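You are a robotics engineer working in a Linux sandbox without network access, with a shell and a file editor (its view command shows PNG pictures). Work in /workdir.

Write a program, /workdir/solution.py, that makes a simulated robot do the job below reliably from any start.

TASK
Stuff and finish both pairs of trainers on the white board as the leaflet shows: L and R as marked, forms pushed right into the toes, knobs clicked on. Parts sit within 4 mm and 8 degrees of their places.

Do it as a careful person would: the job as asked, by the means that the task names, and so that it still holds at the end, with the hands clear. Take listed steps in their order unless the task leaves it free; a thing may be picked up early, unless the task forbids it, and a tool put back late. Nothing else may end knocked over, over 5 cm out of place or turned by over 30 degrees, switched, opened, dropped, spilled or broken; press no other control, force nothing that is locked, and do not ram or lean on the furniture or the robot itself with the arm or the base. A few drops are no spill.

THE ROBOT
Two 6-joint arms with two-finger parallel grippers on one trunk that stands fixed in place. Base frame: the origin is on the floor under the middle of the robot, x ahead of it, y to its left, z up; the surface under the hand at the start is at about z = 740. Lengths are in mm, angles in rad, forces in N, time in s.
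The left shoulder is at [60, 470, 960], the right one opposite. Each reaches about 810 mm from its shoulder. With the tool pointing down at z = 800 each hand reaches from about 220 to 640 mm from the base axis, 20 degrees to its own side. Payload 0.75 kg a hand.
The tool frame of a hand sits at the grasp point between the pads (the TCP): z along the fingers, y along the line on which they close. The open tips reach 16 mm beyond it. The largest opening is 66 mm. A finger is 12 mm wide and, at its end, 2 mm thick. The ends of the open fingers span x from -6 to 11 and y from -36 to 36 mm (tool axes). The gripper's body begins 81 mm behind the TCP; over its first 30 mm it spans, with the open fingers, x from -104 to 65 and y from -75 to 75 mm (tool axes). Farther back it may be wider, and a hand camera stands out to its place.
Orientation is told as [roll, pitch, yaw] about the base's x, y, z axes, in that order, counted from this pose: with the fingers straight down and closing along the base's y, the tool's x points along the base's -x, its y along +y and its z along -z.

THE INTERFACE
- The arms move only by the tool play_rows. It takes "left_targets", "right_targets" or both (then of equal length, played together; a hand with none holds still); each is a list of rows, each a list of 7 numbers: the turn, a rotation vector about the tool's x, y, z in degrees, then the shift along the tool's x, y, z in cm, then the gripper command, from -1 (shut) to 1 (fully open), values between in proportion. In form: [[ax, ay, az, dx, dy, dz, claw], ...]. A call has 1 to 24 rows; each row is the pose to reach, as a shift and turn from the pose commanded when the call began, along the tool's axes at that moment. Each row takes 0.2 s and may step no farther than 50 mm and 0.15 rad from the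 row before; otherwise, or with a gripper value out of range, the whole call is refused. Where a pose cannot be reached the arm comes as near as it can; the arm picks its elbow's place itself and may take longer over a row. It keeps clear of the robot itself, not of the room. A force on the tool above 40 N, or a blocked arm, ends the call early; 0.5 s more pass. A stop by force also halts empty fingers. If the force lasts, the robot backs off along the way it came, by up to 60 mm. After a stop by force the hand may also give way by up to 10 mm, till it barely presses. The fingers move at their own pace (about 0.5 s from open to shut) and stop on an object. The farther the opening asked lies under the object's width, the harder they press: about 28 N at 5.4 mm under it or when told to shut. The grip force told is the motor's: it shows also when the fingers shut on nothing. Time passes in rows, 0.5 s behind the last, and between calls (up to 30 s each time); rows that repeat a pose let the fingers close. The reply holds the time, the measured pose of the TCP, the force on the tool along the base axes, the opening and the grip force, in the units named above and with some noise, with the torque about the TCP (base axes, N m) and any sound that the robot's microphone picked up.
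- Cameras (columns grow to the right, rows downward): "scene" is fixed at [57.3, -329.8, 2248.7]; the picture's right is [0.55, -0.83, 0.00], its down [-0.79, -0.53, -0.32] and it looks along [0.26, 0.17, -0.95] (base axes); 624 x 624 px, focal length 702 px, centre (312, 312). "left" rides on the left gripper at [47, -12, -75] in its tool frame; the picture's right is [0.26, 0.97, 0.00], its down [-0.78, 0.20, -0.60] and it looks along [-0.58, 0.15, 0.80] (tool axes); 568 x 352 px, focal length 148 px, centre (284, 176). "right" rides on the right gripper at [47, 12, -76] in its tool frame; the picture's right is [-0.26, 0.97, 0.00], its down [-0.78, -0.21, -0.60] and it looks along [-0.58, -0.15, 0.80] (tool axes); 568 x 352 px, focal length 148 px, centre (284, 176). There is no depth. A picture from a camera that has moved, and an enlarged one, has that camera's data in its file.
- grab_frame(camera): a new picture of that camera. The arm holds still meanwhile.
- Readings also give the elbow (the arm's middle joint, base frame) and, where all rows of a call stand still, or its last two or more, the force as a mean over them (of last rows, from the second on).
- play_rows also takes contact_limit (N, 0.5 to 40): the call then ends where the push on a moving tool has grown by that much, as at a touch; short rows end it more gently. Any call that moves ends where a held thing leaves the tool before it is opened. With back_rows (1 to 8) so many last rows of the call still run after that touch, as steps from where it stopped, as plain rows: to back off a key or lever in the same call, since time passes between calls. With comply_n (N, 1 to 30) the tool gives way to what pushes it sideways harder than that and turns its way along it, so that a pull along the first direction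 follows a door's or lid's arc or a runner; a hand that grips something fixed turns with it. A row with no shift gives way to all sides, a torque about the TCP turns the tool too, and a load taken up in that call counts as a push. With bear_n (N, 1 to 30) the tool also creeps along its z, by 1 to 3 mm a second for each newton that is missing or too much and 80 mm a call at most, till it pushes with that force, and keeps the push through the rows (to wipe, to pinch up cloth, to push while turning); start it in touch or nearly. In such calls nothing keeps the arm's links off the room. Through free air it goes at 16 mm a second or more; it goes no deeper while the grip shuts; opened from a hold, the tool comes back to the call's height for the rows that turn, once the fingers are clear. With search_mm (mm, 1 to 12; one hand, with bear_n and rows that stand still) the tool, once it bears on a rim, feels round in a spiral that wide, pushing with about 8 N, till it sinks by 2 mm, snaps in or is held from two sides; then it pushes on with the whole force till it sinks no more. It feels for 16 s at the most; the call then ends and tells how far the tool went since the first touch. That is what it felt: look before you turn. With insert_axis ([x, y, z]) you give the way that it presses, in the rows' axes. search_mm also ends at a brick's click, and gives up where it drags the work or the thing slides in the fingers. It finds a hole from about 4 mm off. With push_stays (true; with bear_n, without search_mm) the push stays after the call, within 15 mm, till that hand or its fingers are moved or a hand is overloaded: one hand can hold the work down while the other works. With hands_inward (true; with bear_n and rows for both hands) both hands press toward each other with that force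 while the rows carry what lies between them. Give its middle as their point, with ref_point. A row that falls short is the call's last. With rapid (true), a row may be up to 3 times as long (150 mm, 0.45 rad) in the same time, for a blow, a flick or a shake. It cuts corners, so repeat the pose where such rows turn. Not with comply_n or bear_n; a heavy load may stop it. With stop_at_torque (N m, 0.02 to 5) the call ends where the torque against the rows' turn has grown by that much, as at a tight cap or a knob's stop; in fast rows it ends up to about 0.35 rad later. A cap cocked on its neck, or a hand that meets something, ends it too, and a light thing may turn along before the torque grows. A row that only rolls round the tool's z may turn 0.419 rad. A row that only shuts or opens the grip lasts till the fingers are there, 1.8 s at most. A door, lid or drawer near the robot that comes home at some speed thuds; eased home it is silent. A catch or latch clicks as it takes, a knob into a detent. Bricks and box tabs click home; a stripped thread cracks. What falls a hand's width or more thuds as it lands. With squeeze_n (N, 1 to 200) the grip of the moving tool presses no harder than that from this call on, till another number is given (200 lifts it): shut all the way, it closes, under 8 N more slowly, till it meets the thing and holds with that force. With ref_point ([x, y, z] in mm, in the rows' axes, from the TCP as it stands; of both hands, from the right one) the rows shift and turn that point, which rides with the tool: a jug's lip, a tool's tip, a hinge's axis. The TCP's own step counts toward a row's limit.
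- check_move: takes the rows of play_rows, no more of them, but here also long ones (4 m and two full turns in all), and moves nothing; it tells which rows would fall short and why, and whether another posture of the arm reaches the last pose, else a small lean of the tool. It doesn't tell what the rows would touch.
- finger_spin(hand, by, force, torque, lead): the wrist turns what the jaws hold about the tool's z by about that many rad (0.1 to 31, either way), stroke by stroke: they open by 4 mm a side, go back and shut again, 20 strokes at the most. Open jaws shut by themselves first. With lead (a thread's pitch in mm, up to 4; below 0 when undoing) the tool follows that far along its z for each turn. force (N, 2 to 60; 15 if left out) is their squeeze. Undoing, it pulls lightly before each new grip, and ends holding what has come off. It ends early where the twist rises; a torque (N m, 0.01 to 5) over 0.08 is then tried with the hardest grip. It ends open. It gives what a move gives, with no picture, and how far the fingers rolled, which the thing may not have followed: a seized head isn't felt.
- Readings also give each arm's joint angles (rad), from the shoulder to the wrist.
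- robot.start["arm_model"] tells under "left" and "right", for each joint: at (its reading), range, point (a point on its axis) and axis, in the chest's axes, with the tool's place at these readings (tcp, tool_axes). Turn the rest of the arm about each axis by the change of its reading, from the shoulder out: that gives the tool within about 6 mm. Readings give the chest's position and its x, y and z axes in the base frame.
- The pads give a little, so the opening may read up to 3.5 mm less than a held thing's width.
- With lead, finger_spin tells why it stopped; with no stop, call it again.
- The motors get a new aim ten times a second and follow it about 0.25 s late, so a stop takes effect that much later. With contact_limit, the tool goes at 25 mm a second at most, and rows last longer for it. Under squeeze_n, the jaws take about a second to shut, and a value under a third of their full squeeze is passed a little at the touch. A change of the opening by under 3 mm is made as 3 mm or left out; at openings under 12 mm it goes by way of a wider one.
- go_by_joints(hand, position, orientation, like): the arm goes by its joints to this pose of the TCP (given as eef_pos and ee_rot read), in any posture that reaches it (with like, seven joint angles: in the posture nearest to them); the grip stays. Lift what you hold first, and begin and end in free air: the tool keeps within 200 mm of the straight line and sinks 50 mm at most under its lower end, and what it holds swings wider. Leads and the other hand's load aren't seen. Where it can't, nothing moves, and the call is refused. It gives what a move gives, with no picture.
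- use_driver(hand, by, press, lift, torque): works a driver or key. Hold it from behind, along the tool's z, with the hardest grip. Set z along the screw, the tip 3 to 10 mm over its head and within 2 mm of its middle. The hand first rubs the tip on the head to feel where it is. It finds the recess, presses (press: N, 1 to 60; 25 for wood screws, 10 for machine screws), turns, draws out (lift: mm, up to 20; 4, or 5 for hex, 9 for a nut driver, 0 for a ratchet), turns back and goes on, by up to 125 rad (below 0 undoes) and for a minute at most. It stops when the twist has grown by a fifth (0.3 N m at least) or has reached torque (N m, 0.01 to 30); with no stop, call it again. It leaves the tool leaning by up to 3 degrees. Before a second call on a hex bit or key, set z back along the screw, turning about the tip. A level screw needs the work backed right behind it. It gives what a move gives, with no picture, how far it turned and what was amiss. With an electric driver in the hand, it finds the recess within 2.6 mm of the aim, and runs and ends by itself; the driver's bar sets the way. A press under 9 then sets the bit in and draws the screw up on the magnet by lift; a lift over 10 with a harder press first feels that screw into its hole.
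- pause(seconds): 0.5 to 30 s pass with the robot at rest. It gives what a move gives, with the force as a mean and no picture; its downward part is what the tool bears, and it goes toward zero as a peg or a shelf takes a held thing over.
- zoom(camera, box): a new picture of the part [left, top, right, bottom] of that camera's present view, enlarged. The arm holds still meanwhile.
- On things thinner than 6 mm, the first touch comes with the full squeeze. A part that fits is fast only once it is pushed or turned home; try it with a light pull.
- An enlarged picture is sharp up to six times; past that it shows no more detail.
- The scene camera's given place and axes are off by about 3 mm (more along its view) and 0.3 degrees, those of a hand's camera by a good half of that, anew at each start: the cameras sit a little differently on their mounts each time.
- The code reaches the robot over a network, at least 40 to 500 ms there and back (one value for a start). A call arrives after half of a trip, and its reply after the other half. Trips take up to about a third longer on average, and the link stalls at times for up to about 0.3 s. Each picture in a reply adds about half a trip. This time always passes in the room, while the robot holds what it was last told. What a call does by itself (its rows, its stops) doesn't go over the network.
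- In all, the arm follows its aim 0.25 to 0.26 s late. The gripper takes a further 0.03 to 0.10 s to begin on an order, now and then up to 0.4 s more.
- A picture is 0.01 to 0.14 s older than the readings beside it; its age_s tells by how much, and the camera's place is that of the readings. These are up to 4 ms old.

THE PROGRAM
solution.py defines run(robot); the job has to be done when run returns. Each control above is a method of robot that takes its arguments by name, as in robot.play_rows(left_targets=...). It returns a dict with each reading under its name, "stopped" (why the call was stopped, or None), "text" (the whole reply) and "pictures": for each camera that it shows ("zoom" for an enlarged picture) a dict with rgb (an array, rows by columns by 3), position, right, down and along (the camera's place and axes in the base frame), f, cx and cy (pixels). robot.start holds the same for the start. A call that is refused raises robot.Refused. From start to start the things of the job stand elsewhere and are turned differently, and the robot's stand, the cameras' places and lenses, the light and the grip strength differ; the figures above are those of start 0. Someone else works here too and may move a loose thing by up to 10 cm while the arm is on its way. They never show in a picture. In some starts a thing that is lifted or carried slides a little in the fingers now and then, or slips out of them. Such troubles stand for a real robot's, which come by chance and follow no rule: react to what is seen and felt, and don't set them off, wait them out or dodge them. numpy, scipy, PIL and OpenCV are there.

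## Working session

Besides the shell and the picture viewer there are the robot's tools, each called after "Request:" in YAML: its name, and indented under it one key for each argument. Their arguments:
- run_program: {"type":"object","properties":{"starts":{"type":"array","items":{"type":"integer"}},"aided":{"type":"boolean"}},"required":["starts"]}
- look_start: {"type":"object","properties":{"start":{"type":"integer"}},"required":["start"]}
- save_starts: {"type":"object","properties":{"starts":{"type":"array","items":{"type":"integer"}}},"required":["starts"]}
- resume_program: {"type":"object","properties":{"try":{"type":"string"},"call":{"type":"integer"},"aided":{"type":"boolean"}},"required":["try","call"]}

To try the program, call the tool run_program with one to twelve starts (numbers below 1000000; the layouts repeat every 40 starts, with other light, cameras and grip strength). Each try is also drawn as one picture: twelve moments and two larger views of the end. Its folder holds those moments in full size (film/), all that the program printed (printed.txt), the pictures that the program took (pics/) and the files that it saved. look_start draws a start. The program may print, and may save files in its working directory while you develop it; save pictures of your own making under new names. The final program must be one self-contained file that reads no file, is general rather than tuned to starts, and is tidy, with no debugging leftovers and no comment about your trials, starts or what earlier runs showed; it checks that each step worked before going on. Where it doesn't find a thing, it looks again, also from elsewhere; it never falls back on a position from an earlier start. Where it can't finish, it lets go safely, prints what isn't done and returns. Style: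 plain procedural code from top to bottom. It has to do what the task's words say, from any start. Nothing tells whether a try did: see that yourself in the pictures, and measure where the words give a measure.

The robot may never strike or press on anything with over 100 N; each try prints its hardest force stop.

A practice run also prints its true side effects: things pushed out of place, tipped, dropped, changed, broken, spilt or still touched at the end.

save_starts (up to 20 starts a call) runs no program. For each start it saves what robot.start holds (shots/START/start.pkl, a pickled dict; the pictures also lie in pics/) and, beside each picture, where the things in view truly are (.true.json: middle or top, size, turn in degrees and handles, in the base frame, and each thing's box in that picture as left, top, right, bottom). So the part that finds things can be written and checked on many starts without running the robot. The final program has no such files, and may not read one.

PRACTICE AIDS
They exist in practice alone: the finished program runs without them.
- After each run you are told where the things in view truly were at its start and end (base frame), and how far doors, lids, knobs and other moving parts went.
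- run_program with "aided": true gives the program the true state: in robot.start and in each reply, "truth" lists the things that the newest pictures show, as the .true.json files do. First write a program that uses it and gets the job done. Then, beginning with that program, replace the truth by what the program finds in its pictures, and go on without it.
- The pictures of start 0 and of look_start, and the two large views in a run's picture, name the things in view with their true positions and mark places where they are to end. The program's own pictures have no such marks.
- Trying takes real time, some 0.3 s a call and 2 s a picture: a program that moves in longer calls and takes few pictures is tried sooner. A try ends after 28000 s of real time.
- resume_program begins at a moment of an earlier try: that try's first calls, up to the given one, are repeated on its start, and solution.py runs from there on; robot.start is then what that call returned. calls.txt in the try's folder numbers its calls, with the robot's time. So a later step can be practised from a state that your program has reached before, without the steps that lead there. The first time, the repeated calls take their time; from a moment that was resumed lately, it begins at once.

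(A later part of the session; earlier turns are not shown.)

```bash
cd /workdir && cat src/4_things.py src/5_room.py
```

```text
# ---------------------------------------------------------------- the things
# Each kind has a solid (points on its surface) and a model that gives its edges for a view.

POST = np.array([41.4, 0, 77.6])
DISC = pose(ry(0.23), (79.6, 0, 53.9))
LABEL = np.array([-14.2, 0, 71.5])
KNOB_ON = 68.0
CARD_IN_STAND = 5.0


def block(low, high, step=2.0):
    return grid(*[np.linspace(a, b, int((b - a) / step) + 2) for a, b in zip(low, high)])


def drum(radius, height, centre=(0, 0, 0), hole=0.0):
    r, a, z = grid(np.linspace(hole, radius, 8), np.arange(48) * np.pi / 24, (0, height)).T
    return np.c_[r * np.cos(a), r * np.sin(a), z] + centre


def shoe_solid():
    stations = [-105, -100, -90, -75, -55, -30, -10, 20, 45, 77, 97, 107, 111]
    x, u = grid(np.arange(-105, 111.1, 2), np.linspace(-1, 1, 41)).T
    y = u * np.interp(x, stations, [2, 15, 27, 35, 37.5, 35, 33.5, 38, 40, 35, 24, 14, 2])
    z = np.interp(x, stations, [40, 70, 81, 77, 65, 64, 72, 68, 63, 54, 46, 38, 30]) * (1 - 0.4 * u ** 12)
    collar = (x < -18) & (np.minimum((x + 45) / 44, 0) ** 2 + (y / 30) ** 2 < 1)
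    return np.vstack([np.c_[x, y, np.where(collar, 19, z)], np.c_[x, y, 0 * z],
                      block((-111, -7, 90), (-96, 7, 94)), drum(10.3, 15.6, POST - [0, 0, 15.6])])


def form_solid():
    stations = [-51, -40, -25, -10, 5, 20, 32, 42, 48, 51]
    x, a = grid(np.r_[np.arange(-51, 44, 2.5), 44:51.1], np.linspace(0, np.pi, 41)).T
    w = np.interp(x, stations, [17.6, 20.9, 25.2, 27.4, 27.5, 25.9, 22.8, 17.4, 10, 1.5])
    h = np.interp(x, stations, [31, 33, 31.5, 28.8, 24.7, 20, 15, 10, 7, 6.5])
    return np.vstack([np.c_[x, (w - 1) * np.sign(np.cos(a)) * abs(np.cos(a)) ** 0.5, 6.3 + (h - 6.3) * np.sin(a) ** 3],
                      np.c_[x, w * np.cos(a), 0 * x], np.c_[x, w * np.sign(np.cos(a)), 0 * x + 5]])


SOLID = {"shoe": shoe_solid(), "form": form_solid(), "knob": drum(13.4, 11.5), "ring": drum(13.2, 14, hole=7),
         "card": block((-1.5, -25, 0), (1.5, 25, 75)),
         "stand": np.vstack([block((-18, -32, 0), (18, 32, 4)), block((-7, -30, 4), (7, 30, 19))])}


def outline(view, T, points, sign=1, channel=LIGHT):
    """The edges where a convex solid ends in a view."""
    uv = pixels(view, apply(T, points))[0].astype(np.float32)
    ring = cv2.convexHull(uv, returnPoints=False)[::-sign, 0]
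    ring = np.r_[ring, ring[0]]
    along = np.r_[0, np.cumsum(norm(np.diff(uv[ring], axis=0)))]
    return chain(resample(points[ring], along, np.linspace(0, along[-1], 65)), 1e3, channel)


def unhidden(view, T, edges, solid):
    """The edges that a convex part of the same thing does not cover."""
    hull = cv2.convexHull(pixels(view, apply(T, solid))[0].astype(np.float32))
    return edges[[cv2.pointPolygonTest(hull, tuple(uv), False) < 0 for uv in pixels(view, apply(T, edges[:, :3]))[0]]]


def shoe_edges(shoe, view, T):
    aside = {"L": -1.6, "R": 1.6}.get(shoe.side, 0)
    disc = moved(shift(y=aside) @ DISC, circle(np.zeros(3), 10.1, 32, -1))
    label = polygon(rectangle(*LABEL[:2], 3.25, 6), LABEL[2], 2, -1, BLUE)
    if shoe.knob:
        return np.vstack([unhidden(view, T, disc, SOLID["knob"] + [POST[0], 0, KNOB_ON]), label,
                          circle([POST[0], 0, KNOB_ON + 11.3], 12.0, 32, -1)])
    return np.vstack([unhidden(view, T, disc, drum(11, 16, POST - [0, 0, 16])), label,
                      circle(POST, 5.86, 24, -1, RED), circle(POST, 2.3, 8, 1, RED)])


def edges_of(thing, view, T):
    if thing.kind == "shoe":
        return shoe_edges(thing, view, T)
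    if thing.kind == "knob":
        return circle([0, 0, 11.3], 12.0, 48, -1)
    if thing.kind == "card":
        edges = outline(view, T, grid((-1.5, 1.5), (-25, 25), (0, 75)), -1, WARM)
        return edges[edges[:, 2] > 17]
    if thing.colour == "orange":
        edges = outline(view, T, SOLID["ring"], -1, WARM)
        return np.vstack([edges[edges[:, 2] > 13], circle([0, 0, 14], 4.8, 16, 1, WARM)])
    return outline(view, T, SOLID[thing.kind])


def new_thing(kind, T, colour=None):
    return SimpleNamespace(kind=kind, pose=T, colour=colour, side=None, knob=False, form=False, placed=False)


def known(kind, colour=None, side=None):
    return [t for t in S.things if t.kind == kind and colour in (None, t.colour) and side in (None, t.side)]


def lacking(kind, colour=None):
    """Whether there is one more such thing than is known."""
    fitted = sum(vars(shoe).get(kind, 0) for shoe in known("shoe"))
    return len(known(kind, colour)) + fitted < (1 if colour else {"ring": 2, "card": 1}.get(kind, 4))


def add_thing(view, thing):
    S.things.append(thing)
    hide(view, solid_of(thing))


def forget(thing):
    S.things = [other for other in S.things if other is not thing]


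def name_of(thing):
    return " ".join(word for word in (thing.colour, thing.side, thing.kind) if word)


def solid_of(thing):
    """The thing's surface in the base frame."""
    parts = [SOLID[thing.kind]] + [SOLID["knob"] + [POST[0], 0, KNOB_ON]] * thing.knob
    return apply(thing.pose, np.vstack(parts))


# ---------------------------------------------------------------- finding things

def fineness(view, p):
    """Pixels to a mm at a point."""
    return view.f / max(pixels(view, p)[1], 20)


def search(view, thing, radius, turn):
    """The thing's best rough pose within a radius and a turn of the pose that it is taken to have."""
    step = max(radius / 6, 1.0)
    steps = np.arange(-radius, radius + 0.1, step)
    slides = shift(*grid(steps, steps).T)
    pivot = apply(thing.pose, POST * (thing.kind == "shoe"))
    blur, found = int(np.clip(0.7 * step * fineness(view, pivot), 1.5, 8)), []
    for yaw in np.linspace(-turn, turn, 2 * int(turn / (0.05 if thing.kind == "shoe" else 0.1)) + 1):
        T = nudge(np.r_[0, 0, yaw, 0, 0, 0], pivot) @ thing.pose
        rating = rate(view, edges_of(thing, view, T), slides @ T, blur)
        found.append((rating.max(), slides[rating.argmax()] @ T))
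    return max(found, key=lambda f: f[0])[1]


def refine(views, thing, T, tilt=0.001, rise=0.1, slide=5.0):
    """Fit the thing's edges from a rough pose."""
    pivot = apply(T, POST * (thing.kind == "shoe"))
    first = np.clip(3.5 * fineness(views[0], pivot), 4, 16)
    turn = 1e-4 if thing.kind in ("knob", "ring") else 0.1
    return align(views, lambda view, T: edges_of(thing, view, T), T, [tilt, tilt, turn, slide, slide, rise],
                 np.round(np.geomspace(first, max(2, first / 3.5), 5)), pivot)


def fits(fit):
    return fit.share > 0.55 and fit.met >= 22


def colours_at(view, points):
    uv, depth = pixels(view, points)
    u, v = np.clip(uv, 0, view.size - 1).round().astype(int).T
    return view.rgb[v, u][in_view(view, uv, depth)]


def shades(rgb, table):
    """How much each pixel has of the colours that tell the things apart, from 0 to 1."""
    r, g, b = np.moveaxis(rgb / table + 0.03, -1, 0)
    warm, reddish = (r - b) / (r + b), (r - g) / (r + g)
    levels = dict(black=-1.25 * np.log(np.maximum(r, b)) * (g < 1.5 * r), orange=np.minimum(warm - 0.2, reddish - 0.14) / 0.08 * (r > 0.5),
                  yellow=np.minimum(warm - 0.2, 0.17 - reddish) / 0.08 * (r > 0.4), red=(reddish - 0.1) / 0.25,
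                  blue=((b - g) / (b + g) - 0.08) / 0.15, white=0.4 + 0.6 * np.log(np.minimum(g, b)))
    return {name: np.clip(level, 0, 1) for name, level in levels.items()}


def table_colour(view):
    points = apply(S.board, grid(np.arange(-225, 120, 10), np.arange(-560, 561, 10), [0]))
    rgb = colours_at(view, points[(abs(points - S.board[:3, 3])[:, :2] > [135, 210]).any(1)])
    grey = rgb[np.ptp(rgb, axis=1) < 0.3 * rgb.max(1)]
    return np.percentile(grey, 70, axis=0) if len(grey) else np.full(3, 128.0)


def round_mean(level, inner, outer):
    r = norm(grid(np.arange(-outer, outer + 1), np.arange(-outer, outer + 1))).reshape(2 * outer + 1, -1)
    ring = ((r >= inner) & (r <= outer)).astype(np.float32)
    return cv2.filter2D(level.astype(np.float32), -1, ring / ring.sum())


def seeds(view, table, height, colour, inside, outside, least):
    """Places on the table where a ring of a colour at some height stands out from the ring around it, best first."""
    rgb, valid, points = from_above(view, S.board @ shift(30, 0, height), (270, 620), 1.0)
    level = shades(rgb, table)[colour] * valid
    score = round_mean(level, *inside) - round_mean(level, *outside)
    peaks = (score > least) & (score == cv2.dilate(score, np.ones((25, 25)))) & valid
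    kept = []
    for p in points[peaks][np.argsort(-score[peaks])]:
        if len(kept) < 12 and all(norm(p - other) > 18 for other in kept):
            kept.append(p)
    return kept


def ground(p):
    """The height on which a small thing would lie at a place."""
    x, y, _ = apply(inv(S.board), p)
    in_bay = np.hypot(max(abs(x) - 68, 0), min(abs(y - np.array(BAY_Y)))) < 42
    return TABLE + (0 if abs(x) > 128 or abs(y) > 202 else BAY_FLOOR if in_bay else BOARD_TOP)


def on_ground(view, seed, height):
    """Slide a seed along its ray to that height over the ground, and give the ground there."""
    eye = view.place[:3, 3]
    z = ground(eye + (seed - eye) * (eye[2] - TABLE - BAY_FLOOR - height) / (eye[2] - seed[2]))
    return *(eye + (seed - eye) * (eye[2] - z - height) / (eye[2] - seed[2]))[:2], z


def share_of(view, table, colour, points):
    rgb = colours_at(view, points)
    return shades(rgb, table)[colour].mean() if len(rgb) else 0.0


def read_side(view, T):
    """The letter on a shoe's disc, or None if it is not clear."""
    scores = {}
    for side, aside in (("L", -1.6), ("R", 1.6)):
        rgb, _, _ = from_above(view, T @ shift(y=aside) @ DISC, (8, 8), 0.25)
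        drawing = np.ones((53, 53), np.float32)
        for i, xy in enumerate(GLYPH[side]):
            cv2.fillPoly(drawing, [np.round(26 - 1.32 * xy[:, ::-1]).astype(np.int32)], i)
        drawing = cv2.GaussianBlur(drawing, (0, 0), 2)[:, 4:-4]
        scores[side] = cv2.matchTemplate(np.ascontiguousarray(rgb[..., 1]), drawing, cv2.TM_CCOEFF_NORMED).max()
    return max(scores, key=scores.get) if abs(scores["L"] - scores["R"]) > 0.15 else None


def find_shoes(view, table):
    for seed in seeds(view, table, POST[2], "red", (3, 5), (7, 9), 0.3):
        x, y, z = on_ground(view, seed, POST[2])
        poses = flat(x, y, np.arange(90) * np.pi / 45, z) @ shift(-POST[0])
        marks = [share_of(view, table, "white", apply(T @ DISC, drum(9, 0)[-96::4]))
                 + share_of(view, table, "blue", apply(T, LABEL + block((-2, -4, 0), (2, 4, 0)))) for T in poses]
        shoe = new_thing("shoe", poses[np.argmax(marks)])
        fit = refine([view], shoe, search(view, shoe, 3, 0.1), 0.01, 1)
        if fit.share > 0.6 and fit.met > 35:
            vamp = apply(fit.pose, grid((58, 64, 70), (-18, -14, 14, 18), [54]))
            shoe.colour = "orange" if share_of(view, table, "orange", vamp) > 0.6 else "black"
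            shoe.side = read_side(view, fit.pose)
            shoe.pose = refine([view], shoe, fit.pose, 0.01, 1).pose
            if shoe.side and not known("shoe", shoe.colour, shoe.side):
                add_thing(view, shoe)


# kind, colour, height of the spot, rings inside and outside, least contrast, search radius and turn
SPOTS = (("card", "yellow", 50, (0, 8), (40, 42), 0.1, 30, np.pi / 2),
         ("form", "black", 15, (0, 22), (58, 60), 0.3, 24, np.pi),
         ("ring", "orange", 8, (6, 11), (22, 24), 0.4, 8, 0),
         ("ring", "black", 8, (6, 11), (22, 24), 0.2, 8, 0),
         ("knob", "white", 11.5, (0, 10), (14, 16), 0.06, 4, 0))


def looks_right(view, table, thing, fit, colour):
    """Whether a fitted thing shows its edges and its colour."""
    points = SOLID[thing.kind] * [0.8, 0.8, 1]
    top = apply(fit.pose, points[points[:, 2] > 0.7 * points[:, 2].max() - 15 * (thing.kind == "form")])
    share = share_of(view, table, colour, top)
    return fits(fit) and share > (0.3 if colour in ("white", "black") else 0.5)


def find_loose(view):
    """Add the things that are lacking and show in a view."""
    table = table_colour(view)
    for thing in S.things:
        hide(view, solid_of(thing))
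    if lacking("shoe"):
        find_shoes(view, table)
    for points in fixtures():
        hide(view, points)
    for kind, colour, height, inside, outside, least, radius, turn in SPOTS:
        own_colour = colour if kind == "ring" else None
        for seed in seeds(view, table, height, colour, inside, outside, least) if lacking(kind, own_colour) else []:
            if not lacking(kind, own_colour) or not in_view(view, *pixels(view, seed)):
                continue
            x, y, z = on_ground(view, seed, height)
            thing = new_thing(kind, flat(x, y, 0, z + CARD_IN_STAND * (kind == "card")), own_colour)
            fit = refine([view], thing, search(view, thing, radius, turn))
            if kind == "form":
                thing.pose = fit.pose @ pose(rz(np.pi))
                fit = max(fit, refine([view], thing, search(view, thing, 12, 0.2)), key=lambda f: f.met)
            if looks_right(view, table, thing, fit, colour):
                thing.pose = fit.pose
                add_thing(view, thing)
                if kind == "card":
                    add_thing(view, new_thing("stand", shift(z=-CARD_IN_STAND) @ fit.pose))


def fixtures():
    """The leaflet, the slot and the bays' colour patches, which are not to be taken for loose things."""
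    return [apply(S.board, points) for points in (
        np.vstack([grid([135], (-320, 320), [0]), grid((260, 360), (-320, 320), (0, 290))]),
        grid((110, 128), (-32, 32), (16, 32)), *[grid((-60, -8), (y - 16, y + 16), [FLOOR]) for y in BAY_Y])]


# ---------------------------------------------------------------- keeping clear
# The room is a map of heights. Widened by each radius, it tells how far a point is from everything.

CELL, MAP_CORNER, MAP_SHAPE = 2.5, np.array([-100.0, -900.0]), (440, 720)
RADII = np.array([0, 2.5, 5, 7.5, 10, 15, 20], np.float32)
SLOT, SLOT_TOP, PEG_TOP = 119.0, 31.0, 36.0
PEGS = {"black": (-110.0, 100.0), "orange": (-110.0, -100.0)}


def shell(low, high, step=10.0):
    points = block(low, high, step)
    return points[((points == low) | (points == high)).any(1)]


def hand_shape(hand, opening):
    """Points on the fingers, their rail, the two cameras and the wrist, in the tool frame."""
    fingers = [(x, side * (opening / 2 + y), 16 - s) for s in range(0, 90, 6) for side in (-1, 1)
               for x in np.linspace(max(-3 - 0.47 * s, -28), min(7 + 0.38 * s, 33), 2 + s // 12)
               for y in (0, min(2 + 0.45 * s, 32))]
    y = 12 * SIDE[hand]
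    return np.vstack([fingers, shell((-25, -80, -99), (28, 80, -73)), shell((-112, -25, -138), (-55, 25, -95)),
                      shell((38, y - 12, -95), (65, y + 12, -70)), shell((-35, -35, -220), (22, 35, -99), 14)])


def bare_room():
    """The heights of the table, the board, the leaflet, the benches beside and the robot's stand."""
    cells = MAP_CORNER + CELL * grid(*map(np.arange, MAP_SHAPE))
    x, y = (apply(inv(S.board), np.c_[cells, np.zeros(len(cells))])[:, :2]).T
    from_base = np.hypot(cells[:, 0] - 60, abs(cells[:, 1]) - 470)
    layers = [BOARD_TOP * ((abs(x) < 129) & (abs(y) < 203)), SLOT_TOP * ((abs(x - SLOT) < 8) & (abs(y) < 31)),
              PEG_TOP * (np.hypot(x - PEGS["black"][0], abs(y) - PEGS["black"][1]) < 5),
              np.clip(2.1 * (x - 135), 0, 290) * (abs(y) < 320), 100 * (abs(y) > 680), 600 * (x > 400),
              (PLATE[1] - TABLE) * (cells[:, 0] < PLATE[0]), 120 * (from_base < 110), 230 * (from_base < 70)]
    return TABLE + np.max(layers, axis=0).reshape(MAP_SHAPE).astype(np.float32)


def cells_of(points):
    i = np.clip(((points[..., :2] - MAP_CORNER) / CELL + 0.5).astype(int), 0, np.array(MAP_SHAPE) - 1)
    return i[..., 0], i[..., 1]


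def room_without(*left_out, floor=0.0):
    """The widened height maps with all things but some, and nothing lower than floor over the table."""
    heights = np.maximum(S.room, np.float32(TABLE + floor))
    for thing in S.things:
        if all(thing is not other for other in left_out):
            points = solid_of(thing)
            np.maximum.at(heights, cells_of(points), points[:, 2].astype(np.float32))
    discs = [cv2.getStructuringElement(cv2.MORPH_ELLIPSE, (int(2 * r / CELL) + 1,) * 2) for r in RADII]
    return np.stack([cv2.dilate(heights, disc) for disc in discs], -1)


def clearance(room, poses, points, lift=0.0):
    """How far the points stay from everything at each pose, up to the largest radius."""
    placed = apply_each(poses, points).astype(np.float32)
    over = (placed[..., 2] + np.float32(lift))[..., None] - room[cells_of(placed)]
    return np.minimum(over, RADII).max(-1).min(-1)


def hand_clearance(room, hand, poses, opening):
    """The hand's clearance; the fingertips may come right down to what they reach for."""
    points = hand_shape(hand, opening)
    return clearance(room, poses, points, np.clip(0.2 * (points[:, 2] + 24), 0, 8))


# ---------------------------------------------------------------- routes through free air

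def raised_path(hand, start, end, rise, turn):
    """Up by rise, across and down. With a turn the hand keeps its tilt, else the wrist's joints turn evenly."""
    u = np.linspace(-0.25, 1.25, 73)
    t, up = np.clip(u, 0, 1), np.clip(3 - 4 * abs(u - 0.5), 0, 1)
    even = start + t[:, None] * (end - start)
    poses = forward(hand, even)
    w = wrist(hand, poses)
    longest = max(norm(w).max(), 590)
    w[:, 2] += rise * up
    w *= np.minimum(1, longest / norm(w))[:, None]
    R = poses[:, :3, :3]
    if turn is not None:
        R = rz(turn * t) @ R[0]
        R = Rotation.from_rotvec(t[:, None] * rotvec(poses[-1] @ pose(R[-1].T))).as_matrix() @ R
    path = inverse(hand, pose(R, shoulder(hand) + w + HAND * R[..., 2]))
    return path if turn is not None else np.c_[path[:, :3], even[:, 3:]]


def route(hand, start, end, room, opening, cargo=None, level=False):
    """The lowest clear way between two postures as rows of joint angles, slower near things; or None."""
    turns = [None]
    if level:
        short = heading(forward(hand, end) @ inv(forward(hand, start)))
        turns = [short, short - 2 * np.pi * np.sign(short)]
    for rise in (0, 25, 55, 90, 130, 190):
        for turn in turns:
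            path = raised_path(hand, start, end, rise, turn)
            if not allowed(path).all() and allowed(start) or abs(np.diff(path, axis=0)).max() > 0.45:
                continue
            poses = true_tool(hand, path)
            gaps = hand_clearance(room, hand, poses, opening)
            if cargo is not None:
                gaps = np.minimum(gaps, clearance(room, poses, cargo))
            if gaps[12:-12].min() < 10 or gaps[:12].min() < min(gaps[0], 10) - 3 or gaps[-12:].min() < min(gaps[-1], 10) - 3:
                continue
            pace = np.max([apart(poses[1:], poses[:-1]) / np.clip(2.2 * gaps[1:], 16, 44),
                           norm(rotvec(inv(poses[:-1]) @ poses[1:])) / 0.13, abs(np.diff(path, axis=0)).max(1) / 0.25], 0)
            along = np.r_[0, np.cumsum(pace + 1e-6)]
            return resample(path, along, np.linspace(0, along[-1], int(along[-1]) + 2)[1:])
    return None
```

```bash
cd /workdir && cat src/6_plan.py src/7_go.py
```

```text
# ---------------------------------------------------------------- grips
# A grip is the hand's pose in the frame of the thing.

HOVER = 55.0


def pinch(x, z, toward, lean):
    """Fingers closing level about an upright axis at x, with their lowest corner at height z."""
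    s = np.sin(lean)
    return flat(x, 0, toward, z) @ shift(10 * s, 0, 5 * abs(s)) @ tool((0, 0, 0), 0.0, lean) @ inv(TIP)


def grips_of(thing):
    """The ways to hold a thing, what each costs, the opening to come with and the widths that it may read."""
    if thing.kind == "form":
        lean, roll = grid((40, 47, 54), (0, 180)).T
        poses = tool((6.5, 0, 8), 0.0, lean * DEG, roll * DEG) @ inv(TIP)
        toward, tilt = grid((0, 180), (0, 20)).T
        return SimpleNamespace(poses=np.r_[poses, pinch(4, 4, toward * DEG, tilt * DEG)], opening=66, widths=(49, 59),
                               costs=np.r_[(lean - 40) / 14 + roll / 180, 0.2 + 0 * tilt], finishing=len(poses))
    if thing.kind == "card":
        face, lean, skew = grid((0, 180), (25, 35, 44, 50, 55), (0, -8, 8, -14, 14, -19, 19)).T * DEG
        poses = pose(rz(face) @ ry(-lean) @ rx(skew) @ DOWN, (0, 0, 70)) @ shift(-2, 0, 25 * abs(np.sin(skew)) - 12)
        return SimpleNamespace(poses=poses, opening=66, widths=(43, 52), costs=(lean - 0.7) ** 2 + 15 * skew ** 2, finishing=None)
    toward, lean = grid(np.arange(0, 360, 15), (-35, -20, 0, 12, 24, 30, 35, 40, 46, 54)).T * DEG
    costs = 2 * (lean - 0.2) ** 2
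    if thing.kind != "shoe":
        return SimpleNamespace(poses=pinch(0, 7 if thing.kind == "ring" else 1.5, toward, lean), opening=35, widths=(22.5, 28.5), costs=costs, finishing=None)
    if thing.knob:
        return SimpleNamespace(poses=pinch(POST[0], KNOB_ON + 1.5, toward, lean), opening=35, widths=(22.5, 28.5), costs=costs, finishing=None)
    return SimpleNamespace(poses=pinch(POST[0], 64 + 4 * abs(np.sin(toward)), toward, lean), opening=33,
                           widths=(16, 23), costs=costs, finishing=None)


# ---------------------------------------------------------------- places
# A place is the path of a thing's poses from free air to where it is let go, and what using it costs.

def place(path, cost=0.0):
    return SimpleNamespace(path=np.array(path), cost=cost)


def from_over(T, cost=0.0, height=HOVER):
    return place([shift(z=height) @ T, T], cost)


def bay_pose(bay):
    return S.board @ flat(3.3, BAY_Y[bay], 0.0, BAY_FLOOR)


def form_places(shoe):
    """Nose down into the collar, then forward under the tongue; rolled if the arm needs that to reach."""
    x, z, pitch = np.array([(-68, 125, 45), (-68, 92, 45), (-58, 78, 45), (-45, 72, 40), (-35, 70, 35), (-15, 70, 35)]).T
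    return [place(shoe.pose @ shift(x, -14 * roll, z + 12 * abs(roll)) @ pose(rx(roll) @ ry(pitch * DEG)), 8 * abs(roll))
            for roll in np.array([0, -7, 7, -14, 14, -20, 20]) * DEG]


def knob_places(shoe):
    return [from_over(shoe.pose @ flat(POST[0], 0, yaw, KNOB_ON), height=30) for yaw in np.arange(24) * np.pi / 12]


def ring_places(colour):
    """Down the peg, or only part of the way where the hand has no room."""
    return [from_over(S.board @ flat(*PEGS[colour], yaw, z), (z - 18) / 10, 54 - z)
            for z, yaw in grid((18, 27), np.arange(24) * np.pi / 12)]


def card_places():
    """Into the slot; where the arm falls short of that, tipped so that one corner goes in first."""
    places = []
    for face, tip, back in grid((0, 180), (0, -7, 7, -13, 13, -18, 18), (0, 3)) * DEG:
        corner = 25 * np.sign(tip)
        depth = 6 if tip or back else 12
        T = S.board @ shift(SLOT, -0.98 * corner, SLOT_TOP - depth) @ pose(rx(tip) @ ry(-back)) @ shift(y=corner)
        places.append(from_over(T @ pose(rz(face)), 6 * abs(tip) + 15 * back, depth + 14))
    return places


def resting_places(thing, room, goal):
    """Free places where a thing can be set down to be taken anew, none of them its goal."""
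    if thing.kind == "card":
        return []
    turns = np.arange(0, 360, 30) if thing.kind in ("shoe", "form") else [0]
    spots = [(*spot, 0) for spot in grid((-203, -185, -167, -130, -90, -45, 10, 65, 120), np.arange(-550, 551, 50), turns)]
    if thing.kind == "shoe":
        spots += list(grid([3.3], BAY_Y, (0, 180), [BAY_FLOOR]))
        spots += list(grid((-35, 0, 35), BAY_Y, (60, 90, 120, -60, -90, -120), [BOARD_TOP]))
    x, y, yaw, z = np.array(spots).T
    on_board = flat(x, y, yaw * DEG, z)
    poses, points = S.board @ on_board, SOLID[thing.kind][::11]
    footprint = apply_each(on_board, points)
    free = room[cells_of(apply_each(poses, points))][..., 4].max(1) < TABLE + 1 + BOARD_TOP * (z > 0)
    free &= (footprint[..., 0].min(1) > -232) & (abs(footprint[..., 1]).max(1) < 590)
    free &= (apart(poses, goal) > 20) | (abs(wrap(heading(poses) - heading(goal))) > 0.5)
    return [from_over(T, apart(T, thing.pose) / 600 + 0.5 * (T[2, 3] > TABLE + 12)) for T in poses[free]]


# ---------------------------------------------------------------- planning

REGRIP = 3.0


def strain(hand, paths):
    """What it costs an arm to follow paths (along the first axis): more near its limits, endless beyond them."""
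    q = joints_for(hand, paths)
    slack = np.minimum(q - LOW - [0, 0, 0.06, 0, 0.1, 0], HIGH - q - 0.04).min(0)
    cost = np.sum([1, 1, 3, 1, 2, 1] * np.clip(1 - slack / [0.1, 0.1, 0.4, 0.2, 0.25, 0.2], 0, 1) ** 2, -1)
    return np.where((slack > 0).all(-1) & (np.ptp(q, axis=0) < 1.2).all(-1), cost, np.inf)


def crowding(gap):
    return np.where(gap < 2.4, np.inf, np.clip(10 - gap, 0, 10) ** 2 / 20)


def cheapest_legs(costs, ends):
    """The cheapest way from place 0 to a place with a finite end cost, as its cost and up to four (from, to, hold)."""
    to_go, steps = ends, []
    for _ in range(4):
        onward = costs + to_go[:, None]
        through = costs + onward.min(0) + REGRIP
        hold, better = through.argmin(1), through.min(1) < to_go
        steps.append((better, hold, onward.argmin(0)[hold]))
        to_go = np.minimum(to_go, through.min(1))
    legs, here = [], 0
    for better, hold, to in steps[::-1]:
        if better[here]:
            legs.append((here, to[here], hold[here]))
            here = to[here]
    return to_go[0], legs


def plan(thing, goals, host=None):
    """The first leg of the best way to get a thing to one of its goals, or None.

    A hold is a hand with a grip. The host is the thing that it goes into, which the fingers may come close to.
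    """
    grips, room = grips_of(thing), room_without(thing)
    inner_room = room if host is None else room_without(thing, host)
    hands = np.repeat(list(SIDE), len(grips.costs))
    held, cargo = np.tile(grips.poses, (2, 1, 1)), SOLID[thing.kind][::7]
    places, costs, checked = [], [], set()

    def add(more):
        for spot in more:
            paths = spot.path[:, None] @ grips.poses
            places.append(spot)
            costs.append(np.concatenate([strain(hand, paths) + (grips.costs + spot.cost) / 2 for hand in SIDE]))

    def check(i):
        checked.add(i)
        for hand in SIDE:
            k = np.flatnonzero(np.isfinite(costs[i]) & (hands == hand))
            gaps = hand_clearance(inner_room if 0 < i <= len(goals) else room, hand, places[i].path[1:, None] @ held[k], grips.opening)
            costs[i][k] += crowding(gaps.min(0))

    def way(a, b, k):
        ends = [joints_for(hands[k], places[i].path[0] @ held[k]) for i in (a, b)]
        return route(hands[k], *ends, room, grips.widths[1], apply(inv(held[k]), cargo), thing.kind == "shoe")

    def best():
        for _ in range(300):
            ends = np.array([spot.cost / 2 if 0 < i <= len(goals) else np.inf for i, spot in enumerate(places)])
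            cost, legs = cheapest_legs(np.array(costs), ends)
            fresh = {i for leg in legs for i in leg[:2]} - checked
            for i in fresh:
                check(i)
            if not fresh:
                blocked = [leg for leg in legs if way(*leg) is None]
                if not blocked:
                    return cost, legs
                costs[blocked[0][1]][blocked[0][2]] = np.inf
        return np.inf, []

    add([from_over(thing.pose), *goals])
    for cost in costs[1:]:
        cost.reshape(2, -1)[:, grips.finishing or len(grips.costs):] = np.inf
    cost, legs = best()
    if cost > 2 * REGRIP:
        add(resting_places(thing, room, goals[0].path[-1]))
        cost, legs = best()
    if not legs:
        return None
    _, to, k = legs[0]
    return SimpleNamespace(thing=thing, cost=cost, hand=str(hands[k]), grip=held[k], grips=grips, path=places[to].path,
                           origin=thing.pose, last=len(legs) == 1, legs=[(str(hands[k]), k % len(grips.costs), places[b].path[-1]) for a, b, k in legs])


# Paths of the shut fingertips in a shoe: x, z and forward lean in degrees.
# A stroke presses on the form and drags it; the push goes in behind it and lifts the tongue as it follows.
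STROKES = (((-60, 90, -3), (-66, 60, -3), (-66, 41, -3), (-31, 41, 15), (-35, 60, 15)),
           ((-57, 90, 8), (-59, 60, 8), (-59, 41, 8), (-31, 41, 20), (-35, 60, 20)))
PUSH = ((-40, 90, 20), (-36, 60, 20), (-35, 41, 20), (-25, 41, 20), (-28.5, 41, 20), (-28.5, 22.3, 19), (-24.5, 22.3, 22),
        (-21, 27.5, 26), (-17, 33, 30), (-12.5, 38.6, 34), (-7.3, 44, 38), (-2, 44, 38), (-35, 48, 22))


def finger_path(shoe, steps, aside, yaw):
    """The hand's poses for a path of the fingertips, leaning aside and turned about the collar."""
    x, z, lean = np.array(steps, float).T
    turned = shift(x - 12, 0, 56) @ pose(rz(yaw) @ rx(aside)) @ shift(12, 0, (z - 56) / np.cos(aside))
    return shoe.pose @ turned @ tool((0, 0, 0), 0.0, lean * DEG, np.pi) @ inv(TIP)


def plan_fingers(shoe, choices):
    """The hand and its poses that best follow one of the paths in a shoe."""
    ways = grid(range(len(choices)), np.arange(-24, 25, 6) * DEG, np.arange(-21, 22, 7) * DEG)
    paths = np.stack([finger_path(shoe, choices[int(i)], aside, yaw) for i, aside, yaw in ways], 1)
    room, found = room_without(shoe), []
    for hand in SIDE:
        costs = strain(hand, paths) + ways[:, 0] + 20 * ways[:, 1] ** 2 + 15 * ways[:, 2] ** 2
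        k = np.flatnonzero(np.isfinite(costs))
        costs[k] += crowding(hand_clearance(room, hand, paths[:, k], 0).min(0))
        found.append((costs.min(), hand, paths[:, costs.argmin()], ways[costs.argmin()] / [1, DEG, DEG]))
    return min(found, key=lambda f: f[0])


# ---------------------------------------------------------------- going about

def park_angles(hand):
    return inverse(hand, tool([130, -720 * SIDE[hand], 1020], -1.3 * SIDE[hand]))


def travel(hand, end):
    """Go to a posture by a clear route. An empty hand keeps above all that might lie on the table."""
    arm, leg = S.arm[hand], S.arm[hand].leg
    if leg is None:
        path = route(hand, arm.q, end, room_without(floor=100), 66)
    else:
        path = route(hand, arm.q, end, room_without(leg.thing), leg.grips.widths[1],
                     apply(inv(leg.grip), SOLID[leg.thing.kind][::7]), leg.thing.kind == "shoe")
    if path is None:
        raise Trouble("the %s hand has no clear way" % hand)
    follow(hand, path)
    if arm.lost:
        jump(hand, end)


def park(*hands):
    for hand in hands:
        if abs(S.arm[hand].q - park_angles(hand)).max() > 0.1:
            travel(hand, park_angles(hand))


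def reach(hand, T, opening=None):
    """Bring a hand to a pose in free air, with the other one out of the way."""
    park(*SIDE.keys() - {hand})
    if opening is not None:
        S.arm[hand].claw = opening / 33 - 1
    travel(hand, joints_for(hand, T))


def calibrate(hand):
    """Learn the arm's errors by looking at the empty board from several postures."""
    arm, middle = S.arm[hand], apply(S.board, [-30, -40 * SIDE[hand], TOP])
    way, room = bearing(hand, middle), room_without(floor=100)
    for aside, lean, roll in np.array([(0, 35, 0), (55, 35, -10), (0, 12, 70), (-55, 35, 10), (-35, 45, -50), (30, 45, 70),
                                       (0, 15, -30), (-30, 25, 0), (30, 25, 0), (0, 20, 30), (-70, 25, 0), (70, 25, 0)]) * DEG:
        T = tool(middle, way + aside, lean, roll) @ shift(z=-165 / np.cos(lean) ** 0.7)
        T = shift(*-max(norm(wrist(hand, T)) - 580, 0) * np.array([np.cos(way), np.sin(way), 0])) @ T
        if len(arm.sightings) < 7 and np.isfinite(strain(hand, T[None])) and hand_clearance(room, hand, T, 66) >= 15:
            reach(hand, T)
            view = look(hand, box_corners(S.board, (-130, -205, 0), (130, 205, 20)))
            sight_board(hand, view, (0.14, 0.07, 0.04, 0.03, 0)[min(len(arm.sightings), 4)])
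    if len(arm.sightings) < 4:
        raise Trouble("the %s camera does not find the board" % hand)


# ---------------------------------------------------------------- keeping track of things

def all_found():
    return not any(lacking(kind) for kind in ("shoe", "form", "knob", "ring", "card"))


def lose(thing):
    """Give up the known place of a loose thing, and of the stand that it is in."""
    for stand in known("stand"):
        if thing.kind == "card" and apart(stand.pose, thing.pose) < 12:
            forget(stand)
    if not thing.form and not thing.knob:
        forget(thing)


def look_from_above(spot):
    """A view of the table around a spot from whichever hand gets there best, or None."""
    poses = flat(*spot[:2], np.arange(24) * np.pi / 12) @ tool((-130, 0, 230), 0.0, -10 * DEG)
    room = room_without(floor=100)
    costs = np.array([strain(hand, poses[None]) + crowding(hand_clearance(room, hand, poses, 66) - 10) for hand in SIDE])
    if not np.isfinite(costs.min()):
        return None
    side, k = np.unravel_index(costs.argmin(), costs.shape)
    reach(list(SIDE)[side], poses[k], 66)
    return look(list(SIDE)[side], box_corners(flat(*spot[:2]), (-120, -120, 0), (120, 120, 40)))


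def survey():
    """Find what is lacking: in the scene camera's view, then from above, beginning where that view is hidden."""
    park(*SIDE)
    view = look_over_table()
    for thing in [t for t in S.things if t.kind != "stand" and not t.placed]:
        fit = refine([view], thing, thing.pose)
        if fit.shown > 30 and fit.share < 0.35:
            lose(thing)
    find_loose(view)
    spots = apply(S.board, grid((-170, -30, 90), np.arange(-520, 521, 130), [0]))
    seen = [in_view(view, *pixels(view, spot + block((-60, -60, 5), (60, 60, 5), 15))).mean() for spot in spots]
    for spot in spots[np.argsort(seen + 0.003 * spots[:, 0])]:
        view = None if all_found() else look_from_above(spot)
        if view is not None:
            find_loose(view)


def sight(hand, thing, radius=7):
    """Measure a thing anew with the hand's camera. Tells whether it was there."""
    region = box_corners(thing.pose, (-30, -25, 50), (100, 25, 80)) if thing.kind == "shoe" else solid_of(thing)
    view = look(hand, np.vstack([region + 15, region - 15]))
    leg = S.arm[hand].leg
    if leg is not None:
        hide(view, apply(where(hand) @ inv(leg.grip), SOLID[leg.thing.kind] * 1.05))
    fit = refine([view], thing, search(view, thing, radius, 0.1 * (thing.kind not in ("knob", "ring"))), 0.004, 0.3)
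    if fits(fit):
        thing.pose = flat(*fit.pose[:2, 3], heading(fit.pose), thing.pose[2, 3])
    return fits(fit)


# ---------------------------------------------------------------- picking up and setting down

def go_over(leg):
    """Hover over the thing and check where it is."""
    reach(leg.hand, shift(z=HOVER) @ leg.thing.pose @ leg.grip, leg.grips.opening)
    if not sight(leg.hand, leg.thing) and not sight(leg.hand, leg.thing, 18):
        lose(leg.thing)
        raise Trouble("the %s is not where it was" % name_of(leg.thing))


def check_hold(leg):
    if not leg.grips.widths[0] < S.arm[leg.hand].width < leg.grips.widths[1]:
        raise Trouble("the %s is not held" % name_of(leg.thing))


def come_down(hand, T, beyond=0.0):
    glide(hand, shift(z=12) @ T)
    settle(hand, shift(z=12) @ T)
    glide(hand, shift(z=-beyond) @ T, step=5)


def take(leg, lift=HOVER):
    """Grip the thing that the hand hovers over and lift it."""
    hand, thing, arm = leg.hand, leg.thing, S.arm[leg.hand]
    T = thing.pose @ leg.grip
    come_down(hand, T)
    settle(hand, T, 1.5, 2)
    miss = (inv(T) @ where(hand))[:3, 3]
    if norm(miss) > 5:
        raise Trouble("something keeps the hand from the %s" % name_of(thing))
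    leg.grip, leg.origin, arm.leg = leg.grip @ shift(miss[0], 0, miss[2]), thing.pose, leg
    set_claw(hand, 0)
    check_hold(leg)
    arm.load = float(thing.kind == "shoe")
    glide(hand, shift(z=min(lift, 20)) @ T, step=6)
    glide(hand, shift(z=lift) @ T)
    check_hold(leg)


def fetch(leg):
    """Pick the thing up and carry it to the start of its path."""
    take(leg)
    reach(leg.hand, leg.path[0] @ leg.grip)
    check_hold(leg)


def let_go(leg, T, away):
    """Open the fingers on the thing at pose T and withdraw to where it would have the pose away."""
    arm = S.arm[leg.hand]
    set_claw(leg.hand, leg.grips.opening)
    leg.thing.pose, arm.leg, arm.load = T, None, 0.0
    glide(leg.hand, away @ leg.grip, step=9)


def set_down(leg, T):
    come_down(leg.hand, T @ leg.grip, 1.5)
    check_hold(leg)
    let_go(leg, T, shift(z=HOVER) @ T)


def advance(leg):
    """Do one leg. Tells whether the thing now hangs over its goal."""
    if leg is None:
        raise Trouble("no grip and no way are free")
    go_over(leg)
    fetch(leg)
    if not leg.last:
        set_down(leg, leg.path[-1])
    return leg.last


def seek(leg, entry, end):
    """Lower the held thing from before an opening into it, trying around where it snags. Gives the hand's pose there."""
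    hand, angle = leg.hand, np.arange(19) * 2.4
    for aside in shift(*(1.5 * np.sqrt(np.arange(19)) * [np.cos(angle), np.sin(angle)])):
        glide(hand, aside @ entry @ leg.grip, step=8)
        settle(hand, aside @ entry @ leg.grip, 0.9)
        T = aside @ end @ leg.grip
        glide(hand, shift(z=-1.5) @ T, step=3)
        check_hold(leg)
        if where(hand)[2, 3] < T[2, 3] + 3:
            return T
    raise Trouble("the %s does not go in" % name_of(leg.thing))


def recover():
    """Put back what is held, clear the hands and look again."""
    for hand, arm in S.arm.items():
        leg = arm.leg
        if leg is not None:
            try:
                check_hold(leg)
                reach(hand, shift(z=HOVER) @ leg.origin @ leg.grip)
                set_down(leg, leg.origin)
            except Trouble:
                arm.leg, arm.load = None, 0.0
                lose(leg.thing)
                set_claw(hand, leg.grips.opening)
    survey()
```

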